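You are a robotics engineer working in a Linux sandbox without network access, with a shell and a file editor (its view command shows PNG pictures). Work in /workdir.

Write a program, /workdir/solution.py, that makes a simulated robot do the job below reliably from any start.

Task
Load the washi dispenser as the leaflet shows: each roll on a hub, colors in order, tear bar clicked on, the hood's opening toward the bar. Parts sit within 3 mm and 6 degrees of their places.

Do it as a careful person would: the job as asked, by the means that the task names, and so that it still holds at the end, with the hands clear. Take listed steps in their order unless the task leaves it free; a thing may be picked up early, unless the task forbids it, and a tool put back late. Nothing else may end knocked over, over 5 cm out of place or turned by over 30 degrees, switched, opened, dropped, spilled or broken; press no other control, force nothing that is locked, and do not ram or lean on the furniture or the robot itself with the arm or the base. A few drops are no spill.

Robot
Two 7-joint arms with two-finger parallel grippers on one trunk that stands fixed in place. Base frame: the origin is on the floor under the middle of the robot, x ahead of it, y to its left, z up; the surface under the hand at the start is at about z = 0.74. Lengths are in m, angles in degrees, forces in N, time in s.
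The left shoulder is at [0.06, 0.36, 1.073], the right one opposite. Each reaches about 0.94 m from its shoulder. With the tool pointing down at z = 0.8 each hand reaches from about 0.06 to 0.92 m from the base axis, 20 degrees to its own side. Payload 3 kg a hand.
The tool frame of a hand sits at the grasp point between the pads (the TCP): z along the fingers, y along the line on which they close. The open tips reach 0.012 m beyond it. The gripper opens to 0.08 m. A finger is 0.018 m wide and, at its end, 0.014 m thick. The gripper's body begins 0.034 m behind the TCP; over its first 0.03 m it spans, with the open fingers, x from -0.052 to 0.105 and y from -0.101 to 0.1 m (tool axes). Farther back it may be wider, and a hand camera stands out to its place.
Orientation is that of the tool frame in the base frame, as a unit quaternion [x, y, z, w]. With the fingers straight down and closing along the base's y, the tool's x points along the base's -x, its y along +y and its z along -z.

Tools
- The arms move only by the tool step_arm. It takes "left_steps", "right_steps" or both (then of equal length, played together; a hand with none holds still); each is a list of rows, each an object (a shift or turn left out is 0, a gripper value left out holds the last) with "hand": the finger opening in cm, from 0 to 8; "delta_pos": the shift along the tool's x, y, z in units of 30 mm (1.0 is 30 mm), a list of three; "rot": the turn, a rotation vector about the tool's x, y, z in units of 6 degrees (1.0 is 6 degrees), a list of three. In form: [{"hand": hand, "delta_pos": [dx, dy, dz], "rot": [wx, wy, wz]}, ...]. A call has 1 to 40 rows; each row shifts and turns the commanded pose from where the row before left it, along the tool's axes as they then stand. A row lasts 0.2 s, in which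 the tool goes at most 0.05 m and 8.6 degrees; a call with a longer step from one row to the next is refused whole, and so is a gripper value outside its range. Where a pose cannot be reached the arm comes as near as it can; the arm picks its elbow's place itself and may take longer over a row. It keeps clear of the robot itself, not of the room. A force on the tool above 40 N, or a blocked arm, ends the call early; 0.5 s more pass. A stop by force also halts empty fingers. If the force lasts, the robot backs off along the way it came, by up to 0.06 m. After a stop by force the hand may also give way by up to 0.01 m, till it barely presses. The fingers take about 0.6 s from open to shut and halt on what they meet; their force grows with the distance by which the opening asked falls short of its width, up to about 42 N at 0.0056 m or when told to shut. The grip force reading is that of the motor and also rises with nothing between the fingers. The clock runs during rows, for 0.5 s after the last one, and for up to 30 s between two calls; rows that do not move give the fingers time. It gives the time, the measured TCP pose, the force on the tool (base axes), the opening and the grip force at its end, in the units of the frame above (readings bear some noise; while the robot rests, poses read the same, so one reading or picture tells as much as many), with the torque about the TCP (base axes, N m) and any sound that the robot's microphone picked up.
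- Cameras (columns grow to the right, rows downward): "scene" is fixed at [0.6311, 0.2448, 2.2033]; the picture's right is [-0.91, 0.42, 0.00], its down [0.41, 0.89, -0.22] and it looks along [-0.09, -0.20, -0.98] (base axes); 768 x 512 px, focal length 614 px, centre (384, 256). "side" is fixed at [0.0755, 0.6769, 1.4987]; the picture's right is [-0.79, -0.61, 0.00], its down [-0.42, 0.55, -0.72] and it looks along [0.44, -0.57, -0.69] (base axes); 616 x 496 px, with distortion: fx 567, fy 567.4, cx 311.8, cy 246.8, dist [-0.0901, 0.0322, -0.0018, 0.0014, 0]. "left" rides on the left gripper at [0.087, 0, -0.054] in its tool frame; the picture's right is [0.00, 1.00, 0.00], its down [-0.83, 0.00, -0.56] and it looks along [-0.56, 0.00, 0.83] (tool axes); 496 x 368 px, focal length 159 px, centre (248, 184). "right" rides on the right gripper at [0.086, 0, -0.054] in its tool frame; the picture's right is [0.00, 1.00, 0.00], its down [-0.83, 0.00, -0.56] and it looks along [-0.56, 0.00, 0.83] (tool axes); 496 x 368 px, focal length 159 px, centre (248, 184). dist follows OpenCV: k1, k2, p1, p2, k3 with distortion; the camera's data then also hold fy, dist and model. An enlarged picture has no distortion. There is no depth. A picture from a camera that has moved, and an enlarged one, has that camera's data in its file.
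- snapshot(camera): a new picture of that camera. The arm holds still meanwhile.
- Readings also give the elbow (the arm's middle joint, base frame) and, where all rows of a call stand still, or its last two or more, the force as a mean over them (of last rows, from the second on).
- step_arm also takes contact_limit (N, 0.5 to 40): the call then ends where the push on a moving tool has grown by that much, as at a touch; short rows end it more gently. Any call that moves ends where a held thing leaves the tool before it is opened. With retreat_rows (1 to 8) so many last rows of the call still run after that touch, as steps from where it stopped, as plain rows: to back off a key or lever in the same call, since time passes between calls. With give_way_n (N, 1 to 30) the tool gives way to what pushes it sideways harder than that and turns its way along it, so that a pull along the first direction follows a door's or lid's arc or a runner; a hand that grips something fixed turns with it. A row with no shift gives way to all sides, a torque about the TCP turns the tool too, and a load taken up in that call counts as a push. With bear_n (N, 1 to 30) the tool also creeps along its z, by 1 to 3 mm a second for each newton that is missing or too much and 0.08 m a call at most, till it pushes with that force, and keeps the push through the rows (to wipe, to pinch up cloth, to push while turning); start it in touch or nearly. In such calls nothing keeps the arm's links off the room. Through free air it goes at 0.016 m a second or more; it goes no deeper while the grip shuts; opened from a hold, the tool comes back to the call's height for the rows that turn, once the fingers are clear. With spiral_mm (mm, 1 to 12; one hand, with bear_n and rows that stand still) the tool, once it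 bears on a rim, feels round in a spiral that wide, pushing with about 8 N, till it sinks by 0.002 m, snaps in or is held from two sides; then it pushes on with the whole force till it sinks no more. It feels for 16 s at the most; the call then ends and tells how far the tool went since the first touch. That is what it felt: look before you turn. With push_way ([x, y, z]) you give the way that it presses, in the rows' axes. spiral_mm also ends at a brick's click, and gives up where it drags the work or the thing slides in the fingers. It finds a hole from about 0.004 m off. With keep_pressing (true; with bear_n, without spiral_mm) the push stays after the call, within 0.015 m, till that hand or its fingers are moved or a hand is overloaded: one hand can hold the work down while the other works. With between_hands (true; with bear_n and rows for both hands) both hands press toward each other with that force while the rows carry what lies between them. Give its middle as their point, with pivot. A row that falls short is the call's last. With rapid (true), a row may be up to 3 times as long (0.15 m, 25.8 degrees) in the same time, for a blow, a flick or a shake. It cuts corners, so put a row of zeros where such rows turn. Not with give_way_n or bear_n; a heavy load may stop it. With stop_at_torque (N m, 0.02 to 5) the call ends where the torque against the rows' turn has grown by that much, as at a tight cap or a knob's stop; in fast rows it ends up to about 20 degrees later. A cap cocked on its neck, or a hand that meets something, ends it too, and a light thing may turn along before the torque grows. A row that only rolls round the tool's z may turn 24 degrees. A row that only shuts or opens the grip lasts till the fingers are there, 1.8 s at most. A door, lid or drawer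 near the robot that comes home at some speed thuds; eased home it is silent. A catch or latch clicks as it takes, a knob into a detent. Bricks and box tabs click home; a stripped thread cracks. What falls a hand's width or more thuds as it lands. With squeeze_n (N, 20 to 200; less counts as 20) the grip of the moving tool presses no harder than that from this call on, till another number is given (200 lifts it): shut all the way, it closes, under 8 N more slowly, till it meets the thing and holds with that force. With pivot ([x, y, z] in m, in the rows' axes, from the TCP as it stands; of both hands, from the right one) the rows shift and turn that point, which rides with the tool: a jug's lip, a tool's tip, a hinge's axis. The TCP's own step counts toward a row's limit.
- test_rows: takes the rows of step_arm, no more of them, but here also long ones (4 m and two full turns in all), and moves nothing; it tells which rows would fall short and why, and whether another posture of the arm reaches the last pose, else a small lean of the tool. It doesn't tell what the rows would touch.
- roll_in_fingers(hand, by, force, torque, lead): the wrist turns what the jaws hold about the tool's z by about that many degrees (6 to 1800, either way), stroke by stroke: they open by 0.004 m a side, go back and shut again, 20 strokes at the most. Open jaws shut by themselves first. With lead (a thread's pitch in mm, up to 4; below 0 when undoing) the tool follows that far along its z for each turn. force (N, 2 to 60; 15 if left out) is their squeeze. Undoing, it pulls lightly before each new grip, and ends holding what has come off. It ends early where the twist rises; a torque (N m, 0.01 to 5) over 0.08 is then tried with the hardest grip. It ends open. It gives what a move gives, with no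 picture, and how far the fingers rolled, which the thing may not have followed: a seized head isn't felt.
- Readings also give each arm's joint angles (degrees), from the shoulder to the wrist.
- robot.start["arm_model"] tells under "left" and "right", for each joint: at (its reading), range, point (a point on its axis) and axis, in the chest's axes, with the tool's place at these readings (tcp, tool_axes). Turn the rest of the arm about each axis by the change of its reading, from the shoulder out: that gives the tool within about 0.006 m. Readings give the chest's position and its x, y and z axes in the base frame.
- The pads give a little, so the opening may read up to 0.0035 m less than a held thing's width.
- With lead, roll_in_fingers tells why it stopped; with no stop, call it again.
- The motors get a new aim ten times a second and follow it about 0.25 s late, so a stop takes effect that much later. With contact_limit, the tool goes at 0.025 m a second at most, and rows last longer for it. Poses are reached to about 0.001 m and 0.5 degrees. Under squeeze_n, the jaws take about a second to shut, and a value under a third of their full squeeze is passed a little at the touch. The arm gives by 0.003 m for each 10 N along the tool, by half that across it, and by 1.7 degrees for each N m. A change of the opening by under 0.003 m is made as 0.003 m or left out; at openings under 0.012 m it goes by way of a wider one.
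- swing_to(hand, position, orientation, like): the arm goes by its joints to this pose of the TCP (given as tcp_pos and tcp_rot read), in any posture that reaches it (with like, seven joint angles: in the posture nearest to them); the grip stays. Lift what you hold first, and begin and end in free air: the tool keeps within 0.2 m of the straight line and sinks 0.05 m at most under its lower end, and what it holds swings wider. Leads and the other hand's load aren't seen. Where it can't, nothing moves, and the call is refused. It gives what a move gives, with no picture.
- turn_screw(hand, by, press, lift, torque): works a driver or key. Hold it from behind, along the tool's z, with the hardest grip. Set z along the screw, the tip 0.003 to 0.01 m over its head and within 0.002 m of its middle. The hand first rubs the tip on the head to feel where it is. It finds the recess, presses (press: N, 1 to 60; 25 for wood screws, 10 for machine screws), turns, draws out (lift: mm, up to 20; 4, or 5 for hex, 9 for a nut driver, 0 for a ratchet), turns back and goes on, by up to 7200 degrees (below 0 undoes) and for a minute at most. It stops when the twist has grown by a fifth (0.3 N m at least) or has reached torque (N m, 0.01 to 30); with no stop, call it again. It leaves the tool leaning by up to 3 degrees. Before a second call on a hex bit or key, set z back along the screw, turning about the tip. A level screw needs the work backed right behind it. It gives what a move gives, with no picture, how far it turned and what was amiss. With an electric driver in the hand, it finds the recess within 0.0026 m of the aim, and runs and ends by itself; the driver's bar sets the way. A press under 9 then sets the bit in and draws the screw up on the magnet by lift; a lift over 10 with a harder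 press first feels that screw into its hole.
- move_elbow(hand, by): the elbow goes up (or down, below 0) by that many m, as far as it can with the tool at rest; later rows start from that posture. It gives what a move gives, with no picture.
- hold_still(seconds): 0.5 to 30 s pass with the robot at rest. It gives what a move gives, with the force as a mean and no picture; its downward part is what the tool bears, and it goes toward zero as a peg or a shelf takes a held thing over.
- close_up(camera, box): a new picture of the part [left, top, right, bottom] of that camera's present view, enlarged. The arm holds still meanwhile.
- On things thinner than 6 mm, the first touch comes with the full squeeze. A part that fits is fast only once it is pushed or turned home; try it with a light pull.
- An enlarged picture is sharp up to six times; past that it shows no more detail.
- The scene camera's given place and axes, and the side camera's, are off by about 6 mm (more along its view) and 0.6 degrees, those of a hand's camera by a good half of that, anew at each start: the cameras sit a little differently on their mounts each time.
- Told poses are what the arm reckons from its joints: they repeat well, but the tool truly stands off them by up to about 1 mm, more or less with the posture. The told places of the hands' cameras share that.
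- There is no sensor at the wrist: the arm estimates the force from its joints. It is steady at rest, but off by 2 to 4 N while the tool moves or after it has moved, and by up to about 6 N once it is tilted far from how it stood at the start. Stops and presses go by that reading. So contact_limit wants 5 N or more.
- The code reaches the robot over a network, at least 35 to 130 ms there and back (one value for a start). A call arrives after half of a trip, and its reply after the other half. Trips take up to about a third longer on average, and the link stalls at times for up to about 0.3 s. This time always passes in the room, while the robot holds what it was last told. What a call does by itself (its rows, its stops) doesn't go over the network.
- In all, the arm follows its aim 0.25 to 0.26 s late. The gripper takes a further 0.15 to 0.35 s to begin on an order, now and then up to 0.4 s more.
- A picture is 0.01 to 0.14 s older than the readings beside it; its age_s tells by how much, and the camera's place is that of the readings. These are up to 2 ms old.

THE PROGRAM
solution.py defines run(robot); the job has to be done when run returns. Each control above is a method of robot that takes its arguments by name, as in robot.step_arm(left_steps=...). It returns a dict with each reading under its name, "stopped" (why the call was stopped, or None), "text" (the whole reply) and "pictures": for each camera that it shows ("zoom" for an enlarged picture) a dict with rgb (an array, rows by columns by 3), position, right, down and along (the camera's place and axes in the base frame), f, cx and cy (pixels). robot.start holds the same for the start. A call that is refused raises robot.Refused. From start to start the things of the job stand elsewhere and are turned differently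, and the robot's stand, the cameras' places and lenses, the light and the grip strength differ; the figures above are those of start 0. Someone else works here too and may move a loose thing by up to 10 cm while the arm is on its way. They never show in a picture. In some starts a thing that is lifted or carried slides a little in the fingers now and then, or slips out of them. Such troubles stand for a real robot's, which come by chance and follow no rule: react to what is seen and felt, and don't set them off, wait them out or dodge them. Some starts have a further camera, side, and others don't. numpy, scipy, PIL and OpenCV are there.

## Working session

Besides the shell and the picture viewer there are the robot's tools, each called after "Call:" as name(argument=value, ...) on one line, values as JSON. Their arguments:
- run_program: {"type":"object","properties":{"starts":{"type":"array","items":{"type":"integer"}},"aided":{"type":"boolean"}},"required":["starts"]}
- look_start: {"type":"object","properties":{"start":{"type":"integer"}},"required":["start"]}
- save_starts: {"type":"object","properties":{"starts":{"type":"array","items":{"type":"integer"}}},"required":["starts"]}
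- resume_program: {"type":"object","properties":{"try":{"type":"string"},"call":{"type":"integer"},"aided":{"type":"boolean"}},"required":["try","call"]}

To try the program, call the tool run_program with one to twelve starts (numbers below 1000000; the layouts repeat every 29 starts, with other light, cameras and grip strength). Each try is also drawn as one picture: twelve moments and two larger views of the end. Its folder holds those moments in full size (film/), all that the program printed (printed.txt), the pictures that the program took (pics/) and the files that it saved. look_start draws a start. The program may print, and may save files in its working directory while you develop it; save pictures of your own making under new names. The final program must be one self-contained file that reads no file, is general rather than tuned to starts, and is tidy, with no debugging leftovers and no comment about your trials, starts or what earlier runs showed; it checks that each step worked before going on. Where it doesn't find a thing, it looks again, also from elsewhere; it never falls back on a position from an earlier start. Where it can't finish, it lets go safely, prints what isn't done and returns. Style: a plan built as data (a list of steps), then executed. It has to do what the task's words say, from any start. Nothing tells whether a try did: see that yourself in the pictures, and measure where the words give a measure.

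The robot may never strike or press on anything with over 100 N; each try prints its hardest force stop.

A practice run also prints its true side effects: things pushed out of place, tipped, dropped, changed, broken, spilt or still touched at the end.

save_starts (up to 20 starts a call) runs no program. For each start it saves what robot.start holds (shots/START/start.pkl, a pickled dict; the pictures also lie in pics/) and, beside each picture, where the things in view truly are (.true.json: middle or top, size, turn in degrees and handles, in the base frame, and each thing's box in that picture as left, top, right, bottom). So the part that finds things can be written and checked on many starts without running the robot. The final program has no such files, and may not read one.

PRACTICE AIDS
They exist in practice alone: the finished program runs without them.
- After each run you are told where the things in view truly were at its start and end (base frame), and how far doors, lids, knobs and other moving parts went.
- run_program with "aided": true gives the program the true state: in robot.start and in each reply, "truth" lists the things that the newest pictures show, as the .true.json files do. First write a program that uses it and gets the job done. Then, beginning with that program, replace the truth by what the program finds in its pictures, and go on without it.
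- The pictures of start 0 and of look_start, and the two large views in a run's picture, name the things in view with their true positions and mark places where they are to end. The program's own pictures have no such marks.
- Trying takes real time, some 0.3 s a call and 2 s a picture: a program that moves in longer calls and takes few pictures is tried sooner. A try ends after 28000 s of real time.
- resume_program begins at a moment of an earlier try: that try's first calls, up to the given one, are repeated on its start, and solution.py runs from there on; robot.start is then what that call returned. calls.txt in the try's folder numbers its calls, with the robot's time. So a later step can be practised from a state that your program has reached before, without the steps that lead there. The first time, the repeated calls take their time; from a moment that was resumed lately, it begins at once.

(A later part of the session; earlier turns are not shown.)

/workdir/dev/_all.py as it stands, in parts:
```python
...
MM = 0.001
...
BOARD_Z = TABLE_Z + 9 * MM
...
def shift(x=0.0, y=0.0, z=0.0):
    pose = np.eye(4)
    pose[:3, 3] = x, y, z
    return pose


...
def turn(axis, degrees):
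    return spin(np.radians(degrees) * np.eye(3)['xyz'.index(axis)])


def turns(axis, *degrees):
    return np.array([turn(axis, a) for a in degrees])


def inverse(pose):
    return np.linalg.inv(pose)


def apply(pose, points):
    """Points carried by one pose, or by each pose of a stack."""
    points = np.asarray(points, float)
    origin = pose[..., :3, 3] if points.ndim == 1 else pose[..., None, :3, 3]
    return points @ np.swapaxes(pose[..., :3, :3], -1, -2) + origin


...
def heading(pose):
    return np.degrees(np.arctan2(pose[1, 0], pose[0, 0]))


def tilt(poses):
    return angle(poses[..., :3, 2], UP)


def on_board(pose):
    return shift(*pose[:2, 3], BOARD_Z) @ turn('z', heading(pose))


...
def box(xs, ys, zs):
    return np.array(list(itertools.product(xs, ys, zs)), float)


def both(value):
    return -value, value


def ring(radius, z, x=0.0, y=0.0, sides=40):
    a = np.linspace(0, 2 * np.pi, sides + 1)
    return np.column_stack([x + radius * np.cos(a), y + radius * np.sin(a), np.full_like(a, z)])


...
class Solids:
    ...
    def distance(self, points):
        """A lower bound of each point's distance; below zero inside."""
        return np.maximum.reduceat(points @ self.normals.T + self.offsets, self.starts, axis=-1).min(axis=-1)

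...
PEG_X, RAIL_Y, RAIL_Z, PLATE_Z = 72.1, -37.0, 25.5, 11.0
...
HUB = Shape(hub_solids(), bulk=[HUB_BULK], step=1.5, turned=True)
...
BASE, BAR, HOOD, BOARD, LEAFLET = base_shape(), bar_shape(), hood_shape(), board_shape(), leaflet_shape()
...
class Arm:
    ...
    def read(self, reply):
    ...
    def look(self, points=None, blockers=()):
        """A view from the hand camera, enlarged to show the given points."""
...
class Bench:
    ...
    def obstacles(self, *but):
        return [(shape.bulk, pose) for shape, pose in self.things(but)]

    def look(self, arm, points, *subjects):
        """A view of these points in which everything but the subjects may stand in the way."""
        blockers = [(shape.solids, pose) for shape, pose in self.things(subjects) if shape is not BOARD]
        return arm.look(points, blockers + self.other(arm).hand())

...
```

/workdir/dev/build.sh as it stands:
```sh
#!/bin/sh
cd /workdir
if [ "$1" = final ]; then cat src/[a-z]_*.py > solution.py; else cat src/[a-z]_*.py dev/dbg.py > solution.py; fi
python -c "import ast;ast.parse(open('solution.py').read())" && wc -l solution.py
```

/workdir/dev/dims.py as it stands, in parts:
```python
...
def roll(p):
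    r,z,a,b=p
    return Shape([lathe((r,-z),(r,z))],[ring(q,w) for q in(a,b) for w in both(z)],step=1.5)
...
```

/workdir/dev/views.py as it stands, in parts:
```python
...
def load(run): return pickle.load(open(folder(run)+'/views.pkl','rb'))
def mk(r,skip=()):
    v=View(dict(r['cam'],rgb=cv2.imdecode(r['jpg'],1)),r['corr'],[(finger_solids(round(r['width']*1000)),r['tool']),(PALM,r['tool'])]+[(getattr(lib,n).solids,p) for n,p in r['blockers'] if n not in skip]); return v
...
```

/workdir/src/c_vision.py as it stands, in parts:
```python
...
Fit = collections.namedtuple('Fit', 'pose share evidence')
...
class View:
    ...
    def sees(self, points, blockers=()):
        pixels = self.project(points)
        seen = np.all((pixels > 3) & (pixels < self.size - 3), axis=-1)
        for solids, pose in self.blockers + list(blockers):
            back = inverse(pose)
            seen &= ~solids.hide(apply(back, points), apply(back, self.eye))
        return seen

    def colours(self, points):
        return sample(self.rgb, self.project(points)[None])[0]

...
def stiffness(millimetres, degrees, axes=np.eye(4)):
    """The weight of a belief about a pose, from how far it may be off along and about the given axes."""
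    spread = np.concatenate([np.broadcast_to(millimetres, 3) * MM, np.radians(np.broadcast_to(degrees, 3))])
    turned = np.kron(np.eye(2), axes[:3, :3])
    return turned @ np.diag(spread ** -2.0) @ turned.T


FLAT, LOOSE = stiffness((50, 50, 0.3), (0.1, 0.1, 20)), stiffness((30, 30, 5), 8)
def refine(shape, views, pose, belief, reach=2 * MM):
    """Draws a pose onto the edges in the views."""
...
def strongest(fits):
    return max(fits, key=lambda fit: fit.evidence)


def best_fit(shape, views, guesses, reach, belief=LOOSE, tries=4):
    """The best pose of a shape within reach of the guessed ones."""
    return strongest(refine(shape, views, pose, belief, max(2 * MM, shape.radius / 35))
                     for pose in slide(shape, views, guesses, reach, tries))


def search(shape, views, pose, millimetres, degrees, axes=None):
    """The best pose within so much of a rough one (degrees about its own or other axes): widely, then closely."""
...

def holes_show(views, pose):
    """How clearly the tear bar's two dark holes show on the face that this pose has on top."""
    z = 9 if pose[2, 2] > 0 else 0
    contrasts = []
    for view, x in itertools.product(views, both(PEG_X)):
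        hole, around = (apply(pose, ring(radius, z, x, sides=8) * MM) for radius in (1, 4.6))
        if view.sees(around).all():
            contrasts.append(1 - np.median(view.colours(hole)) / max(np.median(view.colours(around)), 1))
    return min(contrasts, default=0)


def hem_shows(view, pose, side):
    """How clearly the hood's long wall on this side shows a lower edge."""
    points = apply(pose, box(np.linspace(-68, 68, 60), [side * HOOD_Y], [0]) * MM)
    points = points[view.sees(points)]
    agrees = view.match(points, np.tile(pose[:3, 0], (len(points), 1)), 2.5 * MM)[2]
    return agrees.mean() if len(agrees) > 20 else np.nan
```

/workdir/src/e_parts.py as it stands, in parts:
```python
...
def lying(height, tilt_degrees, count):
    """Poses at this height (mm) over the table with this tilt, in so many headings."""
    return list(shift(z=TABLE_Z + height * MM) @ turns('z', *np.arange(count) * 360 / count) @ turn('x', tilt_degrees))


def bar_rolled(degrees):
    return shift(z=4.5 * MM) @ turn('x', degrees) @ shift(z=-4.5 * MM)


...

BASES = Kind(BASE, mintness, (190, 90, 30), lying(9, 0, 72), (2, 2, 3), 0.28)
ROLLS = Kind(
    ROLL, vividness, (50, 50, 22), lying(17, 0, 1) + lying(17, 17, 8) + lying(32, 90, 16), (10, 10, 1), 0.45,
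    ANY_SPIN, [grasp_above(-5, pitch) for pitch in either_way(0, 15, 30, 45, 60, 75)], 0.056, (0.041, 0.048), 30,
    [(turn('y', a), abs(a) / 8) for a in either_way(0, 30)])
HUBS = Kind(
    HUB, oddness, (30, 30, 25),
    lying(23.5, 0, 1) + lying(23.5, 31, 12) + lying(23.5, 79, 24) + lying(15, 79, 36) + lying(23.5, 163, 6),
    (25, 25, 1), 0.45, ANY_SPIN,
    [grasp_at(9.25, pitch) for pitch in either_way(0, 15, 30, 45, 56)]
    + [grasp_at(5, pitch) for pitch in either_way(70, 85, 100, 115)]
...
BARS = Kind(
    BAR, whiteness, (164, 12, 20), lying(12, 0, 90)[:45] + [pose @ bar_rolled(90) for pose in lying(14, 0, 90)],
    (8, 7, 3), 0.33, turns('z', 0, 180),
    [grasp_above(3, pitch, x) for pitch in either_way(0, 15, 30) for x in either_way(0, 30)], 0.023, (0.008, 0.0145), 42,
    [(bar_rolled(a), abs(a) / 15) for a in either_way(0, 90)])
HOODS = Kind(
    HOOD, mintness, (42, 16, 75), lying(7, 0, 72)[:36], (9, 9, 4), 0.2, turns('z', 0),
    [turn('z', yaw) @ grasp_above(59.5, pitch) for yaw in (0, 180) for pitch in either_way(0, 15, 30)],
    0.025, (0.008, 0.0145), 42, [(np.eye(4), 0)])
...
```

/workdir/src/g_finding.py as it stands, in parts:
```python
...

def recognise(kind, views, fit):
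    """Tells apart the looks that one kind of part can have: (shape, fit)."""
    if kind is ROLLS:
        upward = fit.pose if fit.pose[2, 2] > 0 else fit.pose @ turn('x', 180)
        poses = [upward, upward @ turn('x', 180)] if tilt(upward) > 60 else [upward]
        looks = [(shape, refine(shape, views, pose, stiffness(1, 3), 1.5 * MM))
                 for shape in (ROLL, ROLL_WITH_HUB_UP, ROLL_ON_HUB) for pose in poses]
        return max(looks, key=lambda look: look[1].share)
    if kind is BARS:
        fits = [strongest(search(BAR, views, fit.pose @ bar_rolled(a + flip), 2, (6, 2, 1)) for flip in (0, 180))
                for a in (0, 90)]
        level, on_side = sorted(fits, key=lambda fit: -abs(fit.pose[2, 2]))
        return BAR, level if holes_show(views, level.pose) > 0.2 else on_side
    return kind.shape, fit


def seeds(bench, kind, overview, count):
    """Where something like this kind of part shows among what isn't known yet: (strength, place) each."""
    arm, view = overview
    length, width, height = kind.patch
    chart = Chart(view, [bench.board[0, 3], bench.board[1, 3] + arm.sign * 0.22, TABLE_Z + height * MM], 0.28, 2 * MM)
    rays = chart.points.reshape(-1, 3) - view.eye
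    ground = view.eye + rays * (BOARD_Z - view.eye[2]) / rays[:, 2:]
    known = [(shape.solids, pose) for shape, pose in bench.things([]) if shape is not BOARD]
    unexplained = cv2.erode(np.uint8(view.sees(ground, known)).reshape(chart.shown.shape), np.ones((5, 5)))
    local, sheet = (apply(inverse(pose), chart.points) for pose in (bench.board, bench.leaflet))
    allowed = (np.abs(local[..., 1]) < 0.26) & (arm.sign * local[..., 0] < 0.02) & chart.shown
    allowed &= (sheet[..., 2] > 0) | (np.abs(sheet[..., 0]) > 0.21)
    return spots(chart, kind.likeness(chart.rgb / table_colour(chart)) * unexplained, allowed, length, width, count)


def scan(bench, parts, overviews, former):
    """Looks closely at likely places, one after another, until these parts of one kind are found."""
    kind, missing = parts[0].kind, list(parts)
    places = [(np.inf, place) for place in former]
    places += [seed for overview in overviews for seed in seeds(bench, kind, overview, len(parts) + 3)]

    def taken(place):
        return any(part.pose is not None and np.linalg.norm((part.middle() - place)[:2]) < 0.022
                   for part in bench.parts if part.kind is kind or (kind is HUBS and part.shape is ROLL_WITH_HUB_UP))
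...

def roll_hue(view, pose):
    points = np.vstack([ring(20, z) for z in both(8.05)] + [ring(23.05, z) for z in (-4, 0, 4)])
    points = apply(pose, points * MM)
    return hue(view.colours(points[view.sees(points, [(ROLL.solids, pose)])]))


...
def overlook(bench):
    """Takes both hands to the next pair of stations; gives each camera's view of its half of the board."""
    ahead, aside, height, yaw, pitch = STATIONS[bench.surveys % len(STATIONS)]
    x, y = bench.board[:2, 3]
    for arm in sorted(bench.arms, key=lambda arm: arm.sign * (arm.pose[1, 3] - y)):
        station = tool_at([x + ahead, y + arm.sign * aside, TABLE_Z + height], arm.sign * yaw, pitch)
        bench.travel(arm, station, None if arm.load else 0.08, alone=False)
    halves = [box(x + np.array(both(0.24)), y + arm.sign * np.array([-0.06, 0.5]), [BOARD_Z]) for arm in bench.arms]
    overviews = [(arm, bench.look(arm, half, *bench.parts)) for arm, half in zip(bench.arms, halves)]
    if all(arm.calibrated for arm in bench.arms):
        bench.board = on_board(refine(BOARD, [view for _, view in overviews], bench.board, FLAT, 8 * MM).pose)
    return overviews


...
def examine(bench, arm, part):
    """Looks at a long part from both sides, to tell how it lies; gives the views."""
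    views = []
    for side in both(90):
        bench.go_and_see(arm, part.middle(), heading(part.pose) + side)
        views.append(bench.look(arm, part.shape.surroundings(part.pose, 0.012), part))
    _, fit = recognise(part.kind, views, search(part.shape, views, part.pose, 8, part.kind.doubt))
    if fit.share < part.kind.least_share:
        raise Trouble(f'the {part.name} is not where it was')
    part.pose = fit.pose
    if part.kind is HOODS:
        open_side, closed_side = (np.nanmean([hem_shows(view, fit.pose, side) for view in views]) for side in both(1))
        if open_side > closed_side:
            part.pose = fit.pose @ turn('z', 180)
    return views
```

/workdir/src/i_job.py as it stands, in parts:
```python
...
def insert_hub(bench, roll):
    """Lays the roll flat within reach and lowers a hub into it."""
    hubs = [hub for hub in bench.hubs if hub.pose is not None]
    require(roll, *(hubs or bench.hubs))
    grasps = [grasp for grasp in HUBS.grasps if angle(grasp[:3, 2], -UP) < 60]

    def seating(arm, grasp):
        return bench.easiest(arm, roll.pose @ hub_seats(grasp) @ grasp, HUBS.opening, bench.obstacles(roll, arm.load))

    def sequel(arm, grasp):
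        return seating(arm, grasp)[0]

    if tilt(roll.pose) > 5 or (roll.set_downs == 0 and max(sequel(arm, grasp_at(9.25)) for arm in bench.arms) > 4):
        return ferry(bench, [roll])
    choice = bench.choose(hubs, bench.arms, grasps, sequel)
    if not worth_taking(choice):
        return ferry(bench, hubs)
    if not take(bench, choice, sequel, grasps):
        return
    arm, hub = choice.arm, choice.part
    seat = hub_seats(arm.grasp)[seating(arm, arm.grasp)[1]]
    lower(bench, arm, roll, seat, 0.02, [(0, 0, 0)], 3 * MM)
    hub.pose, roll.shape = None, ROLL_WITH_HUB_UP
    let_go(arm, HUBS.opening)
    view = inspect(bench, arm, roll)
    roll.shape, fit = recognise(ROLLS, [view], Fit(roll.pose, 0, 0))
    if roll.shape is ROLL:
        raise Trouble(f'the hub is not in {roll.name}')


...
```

```bash
cd /workdir; python - <<'E'
p='/workdir/src/g_finding.py'; s=open(p).read()
old=s[s.index('def recognise(kind'):s.index('def seeds(')]
new='''def recognise_roll(views, pose):
    """Tells a bare roll from one with a hub in it: (shape, fit)."""
    upward = pose if pose[2, 2] > 0 else pose @ turn('x', 180)
    poses = [upward, upward @ turn('x', 180)] if tilt(upward) > 60 else [upward]
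    looks = [(shape, refine(shape, views, pose, stiffness(1, 3), 1.5 * MM))
             for shape in (ROLL, ROLL_WITH_HUB_UP, ROLL_ON_HUB) for pose in poses]
    return max(looks, key=lambda look: look[1].share)


def recognise_bar(views, pose):
    """Tells on which of its faces the tear bar lies; its holes show unless that is a side."""
    fits = [strongest(search(BAR, views, pose @ bar_rolled(a + flip), 2, (6, 2, 1)) for flip in (0, 180))
            for a in (0, 90)]
    level, on_side = sorted(fits, key=lambda fit: -abs(fit.pose[2, 2]))
    return level if holes_show(views, level.pose) > 0.25 else on_side


'''
s=s.replace(old,new)
old=s[s.index('def scan(bench'):s.index('def roll_hue(')]
new='''def sighting_at(bench, kind, place):
    """Takes a close look at a place from the stations: the best match for this kind as (shape, fit, view)."""
    guesses = shift(*place[:2]) @ np.array(kind.guesses)
    around = apply(guesses[0], kind.shape.middle) + box(*[both(0.8 * kind.shape.radius + 0.018)] * 2, both(0.03))
    arms = bench.arms if kind in (BARS, HOODS) else [bench.arms[int(place[1] < bench.board[1, 3])]]
    views = [bench.look(arm, around) for arm in arms]
    if kind is BASES:
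        return BASE, best_fit(BASE, views, guesses, 0.035, stiffness(20, 3)), views[0]
    fit = best_fit(kind.shape, views, guesses, 0.022, tries=6)
    fit = strongest([fit, search(kind.shape, views, fit.pose, 6, kind.doubt)])
    return *(recognise_roll(views, fit.pose) if kind is ROLLS else (kind.shape, fit)), views[0]


def scan(bench, parts, overviews, former):
    """Tries likely places until these parts of one kind are found; doubtful matches count only at the end."""
    kind, missing, doubtful = parts[0].kind, list(parts), []
    places = [(np.inf, place) for place in former]
    places += [seed for overview in overviews for seed in seeds(bench, kind, overview, len(parts) + 3)]

    def free(place):
        return all(solids.distance(apply(inverse(pose), place)) > 4 * MM
                   for solids, pose in bench.obstacles(bench.base) if solids is not BOARD.bulk)

    def accept(shape, fit, view):
        if missing and fit.share > kind.least_share and free(apply(fit.pose, shape.middle)):
            part = missing.pop(0)
            part.shape, part.pose = shape, fit.pose
            if kind is ROLLS:
                part.seen_hue = roll_hue(view, fit.pose)

    for strength, place in sorted(places, key=lambda seed: -seed[0]):
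        if missing and strength > 0.03 and free(place):
            sighting = sighting_at(bench, kind, place)
            if sighting[1].share > 1.3 * kind.least_share:
                accept(*sighting)
            else:
                doubtful.append(sighting)
    for sighting in sorted(doubtful, key=lambda sighting: -sighting[1].share):
        accept(*sighting)


'''
s=s.replace(old,new)
s=s.replace('''        bench.board = on_board(refine(BOARD, [view for _, view in overviews], bench.board, FLAT, 8 * MM).pose)
''','''        bench.board = on_board(best_fit(BOARD, [view for _, view in overviews], bench.board @ turns('z', -1, 0, 1),
                                        0.02, stiffness((20, 20, 2), (0.3, 0.3, 3))).pose)
''')
s=s.replace('''    _, fit = recognise(part.kind, views, search(part.shape, views, part.pose, 8, part.kind.doubt))
''','''    fit = search(part.shape, views, part.pose, 8, part.kind.doubt)
    if part.kind is BARS:
        fit = recognise_bar(views, fit.pose)
''')
open(p,'w').write(s)
p='/workdir/src/i_job.py'; s=open(p).read()
s=s.replace("roll.shape, fit = recognise(ROLLS, [view], Fit(roll.pose, 0, 0))","roll.shape, _ = recognise_roll([view], roll.pose)")
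open(p,'w').write(s)
p='/workdir/src/e_parts.py'; s=open(p).read()
s=s.replace("lying(9, 0, 72), (2, 2, 3)","lying(5, 0, 72) + lying(13, 0, 72), (2, 2, 3)")
s=s.replace('''    lying(23.5, 0, 1) + lying(23.5, 31, 12) + lying(23.5, 79, 24) + lying(15, 79, 36) + lying(23.5, 163, 6),
''','''    [pose for height in (15, 23.5, 30) for degrees, count in ((0, 1), (31, 12), (55, 16), (79, 30), (105, 18), (130, 14),
                                                              (163, 6)) for pose in lying(height, degrees, count)],
''')
open(p,'w').write(s)
p='/workdir/src/c_vision.py'; s=open(p).read()
old=s[s.index('def holes_show('):s.index('def hem_shows(')]
new='''def holes_show(views, pose):
    """How clearly the tear bar's dark holes show on the face that this pose has on top."""
    z = 9 if pose[2, 2] > 0 else 0
    contrasts = []
    for view, x in itertools.product(views, both(PEG_X)):
        def brightness(radius, dx, dy):
            return np.median(view.colours(apply(pose, ring(radius, z, x + dx, dy, sides=8) * MM)))

        if view.sees(apply(pose, ring(5, z, x, sides=4) * MM)).all():
            contrasts.append(max(1 - brightness(1, dx, dy) / max(brightness(4.4, dx, dy), 1)
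                                 for dx, dy in itertools.product(range(-3, 4), range(-1, 2))))
    return np.median(contrasts) if contrasts else 0


'''
s=s.replace(old,new)
open(p,'w').write(s)
E
dev/build.sh; cat > /tmp/t.py <<'E'
import sys; sys.path.insert(0,'dev')
from views import *
V=load('015_start4')
for i in (16,83,96):
    vs=[mk(V[i-1]),mk(V[i])]
    for b in (shift(0.55,-0.019,BOARD_Z),shift(0.562,-0.025,BOARD_Z)):
        f=best_fit(BOARD,vs,b@turn('z',-90)@turns('z',-1,0,1),0.02,stiffness((20,20,2),(0.3,0.3,3))); print(f.pose[:3,3],heading(f.pose),f.share)
for i,c in ((93,(0.467,-0.29)),(94,(0.46,-0.27))):
    v=mk(V[i-1]); t=time.time(); f=best_fit(HUB,[v],shift(*c)@np.array(HUBS.guesses),0.022,tries=6); print(f.pose[:3,3],tilt(f.pose),f.share,time.time()-t)
E
python /tmp/t.py
```

```text
1799 solution.py
[ 0.5547 -0.0204  0.7473] -89.86704287523621 0.34071226412762756
[ 0.5548 -0.0204  0.7473] -89.87543350574428 0.3396747672720105
[ 0.5551 -0.0196  0.7473] -89.88435730460786 0.35102869449554197
[ 0.5553 -0.0194  0.7477] -89.90617507510896 0.34812477870994835
[ 0.555  -0.0204  0.7468] -89.82893885785178 0.36598473965280537
[ 0.5553 -0.0208  0.7463] -89.88845264274481 0.3836922901460948
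[ 0.4669 -0.2797  0.7681] 128.59010217741638 0.7857566751538145 0.6786153316497803
[ 0.4669 -0.2796  0.7681] 128.57909128469325 0.7704852801635357 0.654487133026123
```

Call:
run_program(starts=[0,3,9,12,17,19], aided=true)

```text
start 0: the program ran to its end; ended at 3468 s after 3329 calls; force stops 0; side effects: none; picture: runs/017_start0/film.png
truly, at the start (base frame, m): dispenser base middle [0.509, 0.015, 0.773], turned 153.0 degrees; tape hub middle [0.518, 0.22, 0.763], turned 37.0 degrees; wide washi roll middle [0.453, 0.153, 0.757], turned 3.0 degrees; tape hub middle [0.429, -0.326, 0.763], turned -22.0 degrees; wide washi roll middle [0.443, 0.322, 0.757], turned -46.0 degrees; tape hub middle [0.655, -0.19, 0.763], turned 115.0 degrees; wide washi roll middle [0.664, 0.243, 0.757], turned 114.0 degrees; tape hub middle [0.55, -0.106, 0.763], turned -123.0 degrees; wide washi roll middle [0.421, 0.399, 0.757], turned 2.0 degrees; tape hub middle [0.487, -0.342, 0.754], turned 74.0 degrees; wide washi roll middle [0.487, 0.433, 0.756], turned 12.0 degrees; dispenser hood middle [0.704, 0.358, 0.783], turned 16.0 degrees; tear bar middle [0.608, -0.288, 0.755], turned 174.0 degrees; dispenser board middle [0.553, 0.049, 0.749], turned -89.0 degrees; dispenser leaflet middle [0.864, 0.05, 0.873], turned -87.0 degrees; burnisher middle [0.435, -0.64, 0.752], turned -86.0 degrees
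truly, at the end (base frame, m): dispenser base middle [0.509, 0.015, 0.773], turned 153.0 degrees; tape hub middle [0.535, -0.006, 0.789], turned -117.0 degrees; wide washi roll middle [0.563, -0.021, 0.788], turned -117.0 degrees; tape hub middle [0.476, 0.023, 0.789], turned -117.0 degrees; wide washi roll middle [0.535, -0.006, 0.788], turned 63.0 degrees; tape hub middle [0.563, -0.021, 0.789], turned 63.0 degrees; wide washi roll middle [0.506, 0.008, 0.788], turned 63.0 degrees; tape hub middle [0.506, 0.008, 0.789], turned -117.0 degrees; wide washi roll middle [0.476, 0.023, 0.788], turned -117.0 degrees; tape hub middle [0.448, 0.038, 0.789], turned 63.0 degrees; wide washi roll middle [0.447, 0.038, 0.788], turned 64.0 degrees; dispenser hood middle [0.506, 0.008, 0.797], turned 153.0 degrees; tear bar middle [0.526, 0.048, 0.781], turned 153.0 degrees; burnisher middle [0.435, -0.64, 0.752], turned -86.0 degrees; caddy middle [0.585, -0.68, 0.757], turned -90.0 degrees
PRESS time_s: 702.6
left_tcp_pos: [0.3492, 0.559, 1.0523]
left_tcp_rot: [-0.003, 1.0, 0.002, 0.0]
left_ft_force: [-0.4, 0.3, -0.5]
left_torque: [0.0, -0.11, -0.3]
left_width: 0.0607
left_grasp_force: 0.1
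left_joint angles: [-150.9, 61.4, 125.6, 150.6, -46.5, 80.5, 5.5]
left_elbow: [-0.13, 0.5421, 1.266]
right_tcp_pos: [0.5254, 0.049, 0.7902]
right_tcp_rot: [0.972, -0.233, -0.002, -0.005]
right_ft_force: [-4.6, -10.1, 28.9]
right_torque: [-0.18, 0.19, 0.28]
right_width: 0.0107
right_grasp_force: 41.9
right_joint angles: [-14.0, 65.0, 62.2, 105.5, -69.7, 58.1, -73.6]
right_elbow: [0.3711, -0.3621, 1.172]
right joints allow a turn about the tool's z of: [260.0, -130.0]
chest position: [-0.0007, -0.0001, 1.073]
chest axes: [[1.0, 0.0, 0.0006], [0.0, 1.0, 0.0002], [-0.0006, -0.0002, 1.0]]
heard: snap
put the hood on: the hood does not sit in its place
find the parts: the base is not in sight
find the parts: the base is not in sight
find the parts: the base is not in sight
find the parts: the base is not in sight
find the parts: the base is not in sight
find the parts: the base is not in sight
find the parts: the base is not in sight
find the parts: the base is not in sight
find the parts: the base is not in sight
find the parts: the base is not in sight
find the parts: the base is not in sight
find the parts: the base is not in sight
find the parts: the base is not in sight
find the parts: the base is not in sight
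find the parts: the base is not in sight
find the parts: the base is not in sight
find the parts: the base is not in sight
find the parts: the base is not in sight
find the parts: the base is not in sight
find the parts: the base is not in sight
find the parts: the base is not in sight
find the parts: the base is not in sight
find the parts: the base is not in sight
find the parts: the base is not in sight
find the parts: the base is not in sight
find the parts: the base is not in sight
find the parts: the base is not in sight
find the parts: the base is not in sight
find the parts: the base is not in sight
find the parts: the base is not in sight
find the parts: the base is not in sight
find the parts: the base is not in sight
find the parts: the base is not in sight
find the parts: the base is not in sight
find the parts: the base is not in sight
Not done: find the parts; put the hood on

start 3: the program ran to its end; ended at 1156 s after 956 calls; force stops 1, the hardest at 40 N; side effects: wd roll orange is still touched; picture: runs/017_start3/film.png
truly, at the start (base frame, m): dispenser base middle [0.475, -0.162, 0.773], turned -174.0 degrees; tape hub middle [0.617, -0.258, 0.763], turned -174.0 degrees; wide washi roll middle [0.54, 0.112, 0.757], turned -133.0 degrees; tape hub middle [0.533, -0.449, 0.763], turned -141.0 degrees; wide washi roll middle [0.345, 0.082, 0.756], turned -37.0 degrees; tape hub middle [0.439, -0.507, 0.755], turned -131.0 degrees; wide washi roll middle [0.367, -0.027, 0.757], turned -176.0 degrees; tape hub middle [0.317, -0.306, 0.754], turned -88.0 degrees; wide washi roll middle [0.385, 0.232, 0.757], turned 89.0 degrees; tape hub middle [0.442, -0.372, 0.763], turned -151.0 degrees; wide washi roll middle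 [0.655, 0.104, 0.756], turned -48.0 degrees; dispenser hood middle [0.522, 0.267, 0.785], turned 163.0 degrees; tear bar middle [0.381, -0.492, 0.756], turned -100.0 degrees; dispenser board middle [0.5, -0.1, 0.749], turned -90.0 degrees; dispenser leaflet middle [0.812, -0.114, 0.873], turned -92.0 degrees; burnisher middle [0.385, -0.79, 0.752], turned -86.0 degrees
truly, at the end (base frame, m): dispenser base middle [0.475, -0.162, 0.773], turned -174.0 degrees; tape hub middle [0.54, -0.163, 0.789], turned 96.0 degrees; wide washi roll middle [0.54, -0.163, 0.788], turned 96.0 degrees; tape hub middle [0.357, 0.558, 1.044], turned -88.0 degrees; wide washi roll middle [0.358, 0.558, 1.045], turned 86.0 degrees; tape hub middle [0.439, -0.507, 0.755], turned -131.0 degrees; wide washi roll middle [0.367, -0.027, 0.757], turned -176.0 degrees; tape hub middle [0.317, -0.306, 0.754], turned -88.0 degrees; wide washi roll middle [0.385, 0.232, 0.757], turned 89.0 degrees; tape hub middle [0.442, -0.372, 0.763], turned -151.0 degrees; wide washi roll middle [0.655, 0.104, 0.756], turned -48.0 degrees; dispenser hood middle [0.522, 0.267, 0.785], turned 163.0 degrees; tear bar middle [0.381, -0.492, 0.756], turned -100.0 degrees; burnisher middle [0.385, -0.79, 0.752], turned -86.0 degrees; caddy middle [0.535, -0.83, 0.757], turned -90.0 degrees
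hang roll 2 in its bay: the hands met too early
hang roll 2 in its bay: the left arm has no way to its goal
hang roll 2 in its bay: the left arm has no way to its goal
hang roll 2 in its bay: the left arm has no way to its goal
empty the hands: the left arm did not get where it was sent (stopped in row 2 (right hand): the force on the tool passed its limit at 40 N (the readings are from after the stop); the commanded pose is now the measured one)
hang roll 2 in its bay: the left arm has no way to its goal
hang roll 2 in its bay: the left arm has no way to its goal
hang roll 2 in its bay: the left arm has no way to its goal
hang roll 2 in its bay: the left arm has no way to its goal
hang roll 2 in its bay: the left arm has no way to its goal
Not done: empty the hands; hang roll 2 in its bay; put a hub into roll 3; hang roll 3 in its bay; put a hub into roll 4; hang roll 4 in its bay; put a hub into roll 5; hang roll 5 in its bay; click the tear bar on; put the hood on

start 9: the program ran to its end; ended at 2880 s after 2586 calls; force stops 0; side effects: none; picture: runs/017_start9/film.png
truly, at the start (base frame, m): dispenser base middle [0.399, 0.013, 0.773], turned -90.0 degrees; tape hub middle [0.243, -0.273, 0.763], turned -115.0 degrees; wide washi roll middle [0.544, 0.039, 0.755], turned -84.0 degrees; tape hub middle [0.356, -0.32, 0.763], turned 157.0 degrees; wide washi roll middle [0.515, -0.082, 0.757], turned -142.0 degrees; tape hub middle [0.527, -0.27, 0.763], turned -156.0 degrees; wide washi roll middle [0.4, 0.306, 0.757], turned -52.0 degrees; tape hub middle [0.251, 0.004, 0.763], turned 80.0 degrees; wide washi roll middle [0.281, 0.086, 0.757], turned -138.0 degrees; tape hub middle [0.312, -0.257, 0.763], turned 146.0 degrees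; wide washi roll middle [0.253, 0.346, 0.757], turned 75.0 degrees; dispenser hood middle [0.437, 0.188, 0.785], turned -7.0 degrees; tear bar middle [0.468, -0.232, 0.763], turned -90.0 degrees; dispenser leaflet middle [0.698, 0.019, 0.873], turned -91.0 degrees; dispenser board middle [0.387, 0.013, 0.749], turned -90.0 degrees
truly, at the end (base frame, m): dispenser base middle [0.398, 0.013, 0.773], turned -90.0 degrees; tape hub middle [0.406, 0.077, 0.789], turned -180.0 degrees; wide washi roll middle [0.405, 0.077, 0.788], turned 0.0 degrees; tape hub middle [0.406, 0.045, 0.789], turned 0.0 degrees; wide washi roll middle [0.406, 0.044, 0.788], turned -180.0 degrees; tape hub middle [0.406, -0.021, 0.789], turned -180.0 degrees; wide washi roll middle [0.407, 0.013, 0.788], turned -180.0 degrees; tape hub middle [0.407, 0.013, 0.789], turned -180.0 degrees; wide washi roll middle [0.406, -0.021, 0.788], turned -180.0 degrees; tape hub middle [0.407, -0.053, 0.789], turned 0.0 degrees; wide washi roll middle [0.407, -0.054, 0.788], turned -180.0 degrees; dispenser hood middle [0.406, 0.012, 0.797], turned -89.0 degrees; tear bar middle [0.361, 0.012, 0.781], turned -90.0 degrees; burnisher middle [0.285, -0.69, 0.752], turned -86.0 degrees; caddy middle [0.435, -0.73, 0.757], turned -90.0 degrees
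t in sight
hang roll 5 in its bay: the base is not where it was
empty the hands: the other hand does not see the roll 5
find the parts: the base is not in sight
hang roll 5 in its bay: the hands met too early
find the parts: the base is not in sight
find the parts: the base is not in sight
hang roll 5 in its bay: the other hand does not see the roll 5
hang roll 5 in its bay: the other hand does not see the roll 5
find the parts: the base is not in sight
hang roll 5 in its bay: the other hand does not see the roll 5
find the parts: the base is not in sight
find the parts: the base is not in sight
find the parts: the base is not in sight
find the parts: the base is not in sight
find the parts: the base is not in sight
find the parts: the base is not in sight
find the parts: the base is not in sight
find the parts: the base is not in sight
find the parts: the base is not in sight
find the parts: the base is not in sight
find the parts: the base is not in sight
find the parts: the base is not in sight
find the parts: the base is not in sight
hang roll 5 in its bay: the base is not where it was
PRESS time_s: 2293.0
left_tcp_pos: [0.3485, 0.5599, 1.0493]
left_tcp_rot: [-0.001, 1.0, -0.002, -0.001]
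left_ft_force: [-0.5, -0.9, 0.7]
left_torque: [0.05, -0.17, 0.08]
left_width: 0.0518
left_grasp_force: 0.1
left_joint angles: [39.8, -76.2, -58.8, 149.0, -56.1, 93.2, 13.7]
left_elbow: [-0.1232, 0.6039, 1.1901]
right_tcp_pos: [0.3616, 0.0113, 0.7904]
right_tcp_rot: [0.708, -0.706, 0.003, -0.002]
right_ft_force: [0.2, -0.2, 0.9]
right_torque: [-0.08, 0.24, 0.17]
right_width: 0.0108
right_grasp_force: 33.3
right_joint angles: [-17.8, 48.6, 61.9, 134.2, -71.5, 44.6, 7.8]
right_elbow: [0.3321, -0.3709, 1.2529]
right joints allow a turn about the tool's z of: [200.0, -220.0]
chest position: [-0.0001, -0.0001, 1.0729]
chest axes: [[1.0, 0.0, 0.0001], [0.0, 1.0, 0.0], [-0.0001, 0.0, 1.0]]
heard: snap
stopped in row 13 (right hand): the force on the tool changed by as much as was asked; the commanded pose now lies on the row's line, as far along as the tool got
put the hood on: the hood does not sit in its place
put the hood on: the hood is not in sight
find the parts: the base is not in sight
find the parts: the base is not in sight
find the parts: the base is not in sight
find the parts: the base is not in sight
find the parts: the base is not in sight
find the parts: the base is not in sight
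find the parts: the base is not in sight
Not done: find the parts; put the hood on

start 12: the program ran to its end; ended at 2612 s after 2173 calls; force stops 0; side effects: none; picture: runs/017_start12/film.png
truly, at the start (base frame, m): dispenser base middle [0.587, -0.053, 0.773], turned -175.0 degrees; tape hub middle [0.836, -0.142, 0.755], turned -94.0 degrees; wide washi roll middle [0.756, -0.07, 0.757], turned -159.0 degrees; tape hub middle [0.528, -0.389, 0.763], turned -137.0 degrees; wide washi roll middle [0.551, -0.144, 0.757], turned -88.0 degrees; tape hub middle [0.687, -0.337, 0.763], turned -32.0 degrees; wide washi roll middle [0.667, 0.209, 0.757], turned 123.0 degrees; tape hub middle [0.473, -0.238, 0.755], turned 48.0 degrees; wide washi roll middle [0.495, 0.221, 0.754], turned -52.0 degrees; tape hub middle [0.659, -0.403, 0.763], turned 17.0 degrees; wide washi roll middle [0.516, 0.125, 0.757], turned 122.0 degrees; dispenser hood middle [0.756, 0.086, 0.785], turned 79.0 degrees; tear bar middle [0.73, -0.355, 0.763], turned -90.0 degrees; dispenser board middle [0.652, -0.11, 0.749], turned -90.0 degrees
truly, at the end (base frame, m): dispenser base middle [0.587, -0.053, 0.773], turned -175.0 degrees; tape hub middle [0.836, -0.142, 0.755], turned -94.0 degrees; wide washi roll middle [0.651, -0.055, 0.788], turned 95.0 degrees; tape hub middle [0.587, -0.061, 0.789], turned 95.0 degrees; wide washi roll middle [0.619, -0.058, 0.788], turned 95.0 degrees; tape hub middle [0.651, -0.055, 0.789], turned 95.0 degrees; wide washi roll middle [0.586, -0.061, 0.788], turned 95.0 degrees; tape hub middle [0.522, -0.067, 0.789], turned 95.0 degrees; wide washi roll middle [0.522, -0.067, 0.788], turned 95.0 degrees; tape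 hub middle [0.619, -0.058, 0.789], turned 95.0 degrees; wide washi roll middle [0.516, 0.125, 0.757], turned 122.0 degrees; dispenser hood middle [0.756, 0.086, 0.785], turned 79.0 degrees; tear bar middle [0.73, -0.355, 0.763], turned -90.0 degrees; burnisher middle [0.535, -0.79, 0.752], turned -86.0 degrees
put a hub into roll 4: the fingers missed the hub
put a hub into roll 5: the hub is not where it was
find the parts: the base is not in sight
find the parts: the base is not in sight
find the parts: the base is not in sight
find the parts: the base is not in sight
find the parts: the base is not in sight
find the parts: the base is not in sight
find the parts: the base is not in sight
find the parts: the base is not in sight
find the parts: the base is not in sight
find the parts: the base is not in sight
find the parts: the base is not in sight
find the parts: the base is not in sight
find the parts: the base is not in sight
find the parts: the base is not in sight
find the parts: the base is not in sight
find the parts: the base is not in sight
find the parts: the base is not in sight
find the parts: the base is not in sight
find the parts: the base is not in sight
find the parts: the base is not in sight
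find the parts: the base is not in sight
find the parts: the base is not in sight
find the parts: the base is not in sight
find the parts: the base is not in sight
find the parts: the base is not in sight
find the parts: the base is not in sight
find the parts: the base is not in sight
find the parts: the base is not in sight
find the parts: the base is not in sight
find the parts: the base is not in sight
find the parts: the base is not in sight
find the parts: the base is not in sight
find the parts: the base is not in sight
find the parts: the base is not in sight
Not done: find the parts; put a hub into roll 5; hang roll 5 in its bay; click the tear bar on; put the hood on

start 17: the program ran to its end; ended at 2415 s after 2267 calls; force stops 0; side effects: none; picture: runs/017_start17/film.png
truly, at the start (base frame, m): dispenser base middle [0.645, -0.02, 0.773], turned 77.0 degrees; tape hub middle [0.471, -0.141, 0.763], turned 174.0 degrees; wide washi roll middle [0.452, 0.386, 0.754], turned 97.0 degrees; tape hub middle [0.522, -0.27, 0.763], turned 86.0 degrees; wide washi roll middle [0.477, -0.016, 0.757], turned -6.0 degrees; tape hub middle [0.549, -0.365, 0.763], turned -103.0 degrees; wide washi roll middle [0.579, 0.167, 0.757], turned 73.0 degrees; tape hub middle [0.769, -0.17, 0.754], turned 16.0 degrees; wide washi roll middle [0.535, 0.251, 0.757], turned -96.0 degrees; tape hub middle [0.469, -0.335, 0.763], turned -16.0 degrees; wide washi roll middle [0.635, 0.298, 0.757], turned -12.0 degrees; dispenser hood middle [0.742, 0.253, 0.785], turned -80.0 degrees; tear bar middle [0.663, -0.266, 0.755], turned 29.0 degrees; dispenser board middle [0.6, 0.0, 0.749], turned -90.0 degrees; burnisher middle [0.485, -0.69,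 0.752], turned -86.0 degrees
truly, at the end (base frame, m): dispenser base middle [0.645, -0.02, 0.773], turned 77.0 degrees; tape hub middle [0.644, 0.014, 0.789], turned 166.0 degrees; wide washi roll middle [0.623, -0.081, 0.788], turned -13.0 degrees; tape hub middle [0.638, -0.017, 0.789], turned -13.0 degrees; wide washi roll middle [0.629, -0.048, 0.788], turned -13.0 degrees; tape hub middle [0.623, -0.082, 0.789], turned -13.0 degrees; wide washi roll middle [0.637, -0.017, 0.788], turned -13.0 degrees; tape hub middle [0.608, -0.226, 0.764], turned -113.0 degrees; wide washi roll middle [0.645, 0.015, 0.788], turned -14.0 degrees; tape hub middle [0.629, -0.049, 0.789], turned 167.0 degrees; wide washi roll middle [0.607, -0.226, 0.762], turned -105.0 degrees; dispenser hood middle [0.742, 0.253, 0.785], turned -80.0 degrees; tear bar middle [0.663, -0.266, 0.755], turned 29.0 degrees; burnisher middle [0.485, -0.69, 0.752], turned -86.0 degrees; caddy middle [0.635, -0.73, 0.757], turned -90.0 degrees
put a hub into roll 3: the left arm did not get where it was sent (stopped in row 6 (left hand): the held thing left the tool; the commanded pose is now the measured one)
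hang roll 5 in its bay: the right arm has no way to its goal
find the parts: the base is not in sight
find the parts: the base is not in sight
find the parts: the base is not in sight
find the parts: the base is not in sight
find the parts: the base is not in sight
find the parts: the base is not in sight
find the parts: the base is not in sight
find the parts: the base is not in sight
find the parts: the base is not in sight
find the parts: the base is not in sight
find the parts: the base is not in sight
find the parts: the base is not in sight
find the parts: the base is not in sight
find the parts: the base is not in sight
find the parts: the base is not in sight
find the parts: the base is not in sight
find the parts: the base is not in sight
find the parts: the base is not in sight
find the parts: the base is not in sight
find the parts: the base is not in sight
find the parts: the base is not in sight
find the parts: the base is not in sight
find the parts: the right arm did not get where it was sent (stopped in row 8 (right hand): the held thing left the tool; the commanded pose is now the measured one)
find the parts: the base is not in sight
find the parts: the base is not in sight
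find the parts: the base is not in sight
find the parts: the base is not in sight
find the parts: the base is not in sight
find the parts: the base is not in sight
find the parts: the base is not in sight
find the parts: the base is not in sight
find the parts: the base is not in sight
find the parts: the base is not in sight
find the parts: the base is not in sight
Not done: find the parts; put a hub into roll 5; hang roll 5 in its bay; click the tear bar on; put the hood on

start 19: the program ran to its end; ended at 752 s after 573 calls; force stops 0; side effects: none; picture: runs/017_start19/film.png
truly, at the start (base frame, m): dispenser base middle [0.669, -0.159, 0.773], turned 21.0 degrees; tape hub middle [0.83, -0.323, 0.763], turned -178.0 degrees; wide washi roll middle [0.859, 0.031, 0.754], turned 126.0 degrees; tape hub middle [0.704, -0.404, 0.763], turned -28.0 degrees; wide washi roll middle [0.642, 0.128, 0.757], turned -50.0 degrees; tape hub middle [0.66, -0.462, 0.763], turned -163.0 degrees; wide washi roll middle [0.534, 0.182, 0.753], turned 36.0 degrees; tape hub middle [0.56, -0.015, 0.763], turned 173.0 degrees; wide washi roll middle [0.597, 0.269, 0.757], turned 141.0 degrees; tape hub middle [0.573, -0.438, 0.763], turned -137.0 degrees; wide washi roll middle [0.758, 0.044, 0.757], turned -42.0 degrees; dispenser hood middle [0.845, 0.208, 0.783], turned -21.0 degrees; tear bar middle [0.786, -0.445, 0.758], turned -58.0 degrees; dispenser board middle [0.7, -0.1, 0.749], turned -90.0 degrees
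truly, at the end (base frame, m): dispenser base middle [0.669, -0.159, 0.773], turned 21.0 degrees; tape hub middle [0.666, -0.151, 0.789], turned 111.0 degrees; wide washi roll middle [0.607, -0.174, 0.788], turned 111.0 degrees; tape hub middle [0.697, -0.14, 0.789], turned -69.0 degrees; wide washi roll middle [0.637, -0.164, 0.788], turned -69.0 degrees; tape hub middle [0.606, -0.175, 0.789], turned -69.0 degrees; wide washi roll middle [0.667, -0.151, 0.788], turned -69.0 degrees; tape hub middle [0.637, -0.164, 0.789], turned -69.0 degrees; wide washi roll middle [0.698, -0.14, 0.788], turned 111.0 degrees; tape hub middle [0.728, -0.129, 0.789], turned -69.0 degrees; wide washi roll middle [0.728, -0.129, 0.788], turned -69.0 degrees; dispenser hood middle [0.667, -0.153, 0.797], turned 21.0 degrees; tear bar middle [0.683, -0.194, 0.781], turned 21.0 degrees; burnisher middle [0.585, -0.79, 0.752], turned -86.0 degrees
PRESS time_s: 683.7
left_tcp_pos: [0.3487, 0.5593, 1.0511]
left_tcp_rot: [-0.001, 1.0, 0.002, -0.002]
left_ft_force: [2.7, -0.2, -0.9]
left_torque: [-0.06, 0.42, 0.01]
left_width: 0.0611
left_grasp_force: 0.0
left_joint angles: [-149.6, 62.8, 124.9, 150.4, -47.7, 81.8, 6.3]
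left_elbow: [-0.1303, 0.55, 1.2598]
right_tcp_pos: [0.682, -0.194, 0.7889]
right_tcp_rot: [-0.181, 0.983, 0.004, 0.001]
right_ft_force: [-10.3, -0.8, 30.7]
right_torque: [0.08, 0.13, -0.1]
right_width: 0.0112
right_grasp_force: 36.0
right_joint angles: [-111.1, -71.7, 114.0, 99.1, 74.5, 64.7, -43.8]
right_elbow: [0.242, -0.0971, 1.1401]
right joints allow a turn about the tool's z of: [160.0, -170.0]
chest position: [-0.0009, 0.0004, 1.0731]
chest axes: [[1.0, 0.0, 0.0009], [0.0, 1.0, -0.0002], [-0.0009, 0.0002, 1.0]]
heard: snap
The dispenser is loaded.
```

```bash
cd /workdir; L(){ grep -n -m$4 -B$2 -A$3 -- "$5" runs/$1/log.txt | grep -v '^[0-9]*-        [a-z]' | cut -c1-210; echo ==========; }; L 017_start0 22 0 1 '! confirm_mounted'; L 017_start3 6 32 1 '! hand_over'; L 017_start12 6 0 1 'missed the hub'
```

```text
183-  677 c480 v95    choose tear bar right cost 0.4 (0.608,-0.287,0.765) yaw175 lean0
184-  683 c484 v95    feel short 0.7
185-  692 c492 v96     measure_load BAR:0.58 w10.9 held(0.1,0.2,14.6) ax(-0,0,-57) tear bar BAR (0.524,0.049,0.815) t1 y154.0 err(-0.5,0.9,0.5) T1 Y154.0
186-  696 c496 v97     measure_load BAR:0.59 w10.9 held(0.5,0.0,14.6) ax(-0,-0,-57) tear bar BAR (0.525,0.048,0.793) t1 y153.3 err(-0.4,0.3,0.3) T1 Y153.0
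187-  698 c497 v97    line_up BAR:0.59 BASE:0.42 (0.5255,0.0486,0.7749) base BASE (0.509,0.015,0.773) t0 y153.4 err(-0.1,0.5,0.4) T0 Y153.0
188-  699 c498 v97     STOP stopped in row 3 (right hand): the force on the tool changed by as much as was asked; the commanded pose now lies on the row's line, as far along as t
189-  699 c498 v97    feel short 2.0
190-  703 c499 v97     SOUND heard: snap
191-  703 c499 v97    feel short 12.7
192-  706 c503 v98    confirm_mounted BASE:0.44 BAR:0.57 tear bar BAR (0.526,0.049,0.781) t0 y153.3 err(-0.3,0.7,-0.4) T0 Y153.0
193-  706 c503 v98   > put_hood_on hood
194-  723 c511 v100   examine HOOD:0.36 hood HOOD (0.704,0.358,0.783) t5 y16.1 err(-0.5,0.3,0.2) T5 Y16.0 (0.13,0.11,0.80,0.29)
195-  723 c511 v100   choose hood left cost 0.2 (0.706,0.356,0.818) yaw16 lean5
196-  728 c514 v101   inspect HOOD:0.37 hood HOOD (0.704,0.358,0.783) t5 y16.2 err(-0.4,0.4,0.1) T5 Y16.0
197-  728 c514 v101   choose hood left cost 0.2 (0.706,0.356,0.818) yaw16 lean5
198-  734 c518 v101   feel short 0.8
199-  747 c526 v102    measure_load HOOD:0.40 w11.6 held(-0.1,-0.0,72.1) ax(-0,-0,-57) hood HOOD (0.506,0.009,0.875) t0 y153.6 err(-0.0,-0.3,-0.1) T0 Y154.0
200-  751 c530 v103    measure_load HOOD:0.40 w11.6 held(0.0,-0.0,72.4) ax(-0,-0,-57) hood HOOD (0.505,0.008,0.856) t0 y153.0 err(0.4,-0.2,-1.0) T1 Y153.0
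201-  755 c533 v103   line_up HOOD:0.40 BASE:0.28 (0.5056,0.0081,0.7601) base BASE (0.509,0.015,0.773) t0 y152.9 err(0.3,0.4,0.4) T0 Y153.0
202-  757 c534 v103   feel short 1.5
203-  759 c535 v103    STOP stopped in row 3 (left hand): the force on the tool changed by as much as was asked; the commanded pose now lies on the row's line, as far along as th
204-  759 c535 v103   feel short 0.9
205:  761 c538 v104    ! confirm_mounted the hood does not sit in its place BASE:0.29 HOOD:0.42
==========
68-  242 c189 v58    choose roll 2 right cost 0.1 (0.570,0.020,0.769) yaw132 lean1
69-  247 c192 v58    feel short 0.9
70-  250 c196 v58    > hand_over right
71-  254 c199 v59     measure_load ROLL_ON_HUB:0.62 w45.2 held(-0.4,0.1,13.7) ax(1,1,-57) roll 2 ROLL_ON_HUB (0.551,0.001,0.874) t46 err(-0.6,0.8,-0.4) T46
72-  262 c204 v60      STOP stopped in row 8 (left hand): the force on the tool changed by as much as was asked (hand on the other arm); the commanded pose now lies on the row's 
73-  262 c204 v60     feel short 13.8
74:  262 c204 v60     ! hand_over the hands met too early ROLL_ON_HUB:0.54
75-  262 c204 v60    ! hang_roll the hands met too early ROLL_ON_HUB:0.54
76-  262 c204 v60   > withdraw
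77-  274 c225 v74   survey 
89-  274 c225 v74   > empty_hands
90-  274 c225 v74    > set_down right
91-  298 c230 v75     measure_load ROLL_ON_HUB:0.68 w45.2 held(1.0,0.1,13.1) ax(1,0,-57) roll 2 ROLL_ON_HUB (0.574,-0.002,0.812) t1 err(-0.3,-0.5,-0.9) T1
92-  304 c234 v75     feel short 0.9
93-  306 c237 v76     inspect ROLL_WITH_HUB_UP:0.66 roll 2 ROLL_WITH_HUB_UP (0.571,0.000,0.757) t0 err(-0.1,0.0,0.5) T0
94-  306 c237 v76   > hang_roll roll 2
95-  306 c237 v76    choose roll 2 right cost 0.0 (0.571,0.000,0.770) yaw-168 lean0
96-  312 c240 v77    inspect ROLL_WITH_HUB_UP:0.68 roll 2 ROLL_WITH_HUB_UP (0.571,0.001,0.756) t0 err(0.0,0.9,-1.0) T0
97-  312 c240 v77    choose roll 2 right cost 0.0 (0.571,0.001,0.769) yaw-168 lean0
98-  318 c244 v77    feel short 0.4
99-  320 c246 v77    > hand_over right
100-  324 c249 v78     measure_load ROLL_ON_HUB:0.60 w44.4 held(-0.7,0.2,13.4) ax(1,-0,-57) roll 2 ROLL_ON_HUB (0.552,0.000,0.874) t46 err(-0.1,1.2,-0.3) T45
101-  333 c254 v79     feel short 0.4
102-  341 c260 v79    test_rows: left hand would fall short: row 4, 5, 6, 7 (row 4: joint 1 at its end (1 is at the shoulder); short by 0.019 m and 10.0 degrees; another posture of the arm reac
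103-  341 c261 v79    test_rows: left hand would fall short: row 6, 7, 8 (row 6: joint 1 at its end (1 is at the shoulder); short by 0.073 m and 0.0 degrees; another posture of the arm reaches 
104-  341 c262 v79    test_rows: left hand would fall short: row 4, 5, 6, 7 (row 4: joint 1 at its end (1 is at the shoulder); short by 0.019 m and 10.0 degrees; another posture of the arm reac
105-  341 c263 v79    test_rows: left hand would fall short: row 6, 7, 8 (row 6: joint 1 at its end (1 is at the shoulder); short by 0.073 m and 0.0 degrees; another posture of the arm reaches 
106-  341 c264 v79    test_rows: left hand would fall short: row 7, 8, 9, 10, 11, 12, 13, 14 (row 7: joint 1 at its end (1 is at the shoulder); short by 0.009 m and 15.0 degrees; another postur
==========
127-  485 c343 v76    choose hub left cost 3.6 (0.462,0.198,0.758) yaw-179 lean44
128-  498 c348 v77    inspect HUB:0.53 hub HUB (0.475,0.207,0.760) t80 err(-111.7,268.4,-29.0) T90
129-  498 c348 v77    choose hub left cost 4.7 (0.461,0.207,0.766) yaw-178 lean50
130-  501 c351 v78    inspect HUB:0.45 hub HUB (0.472,0.197,0.764) t85 err(-114.8,257.5,-24.5) T90
131-  501 c351 v78    choose hub left cost 5.1 (0.458,0.197,0.769) yaw-178 lean55
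132-  507 c355 v78    feel short 0.4
133:  509 c356 v78    ! insert_hub the fingers missed the hub HUB:0.45
==========
```

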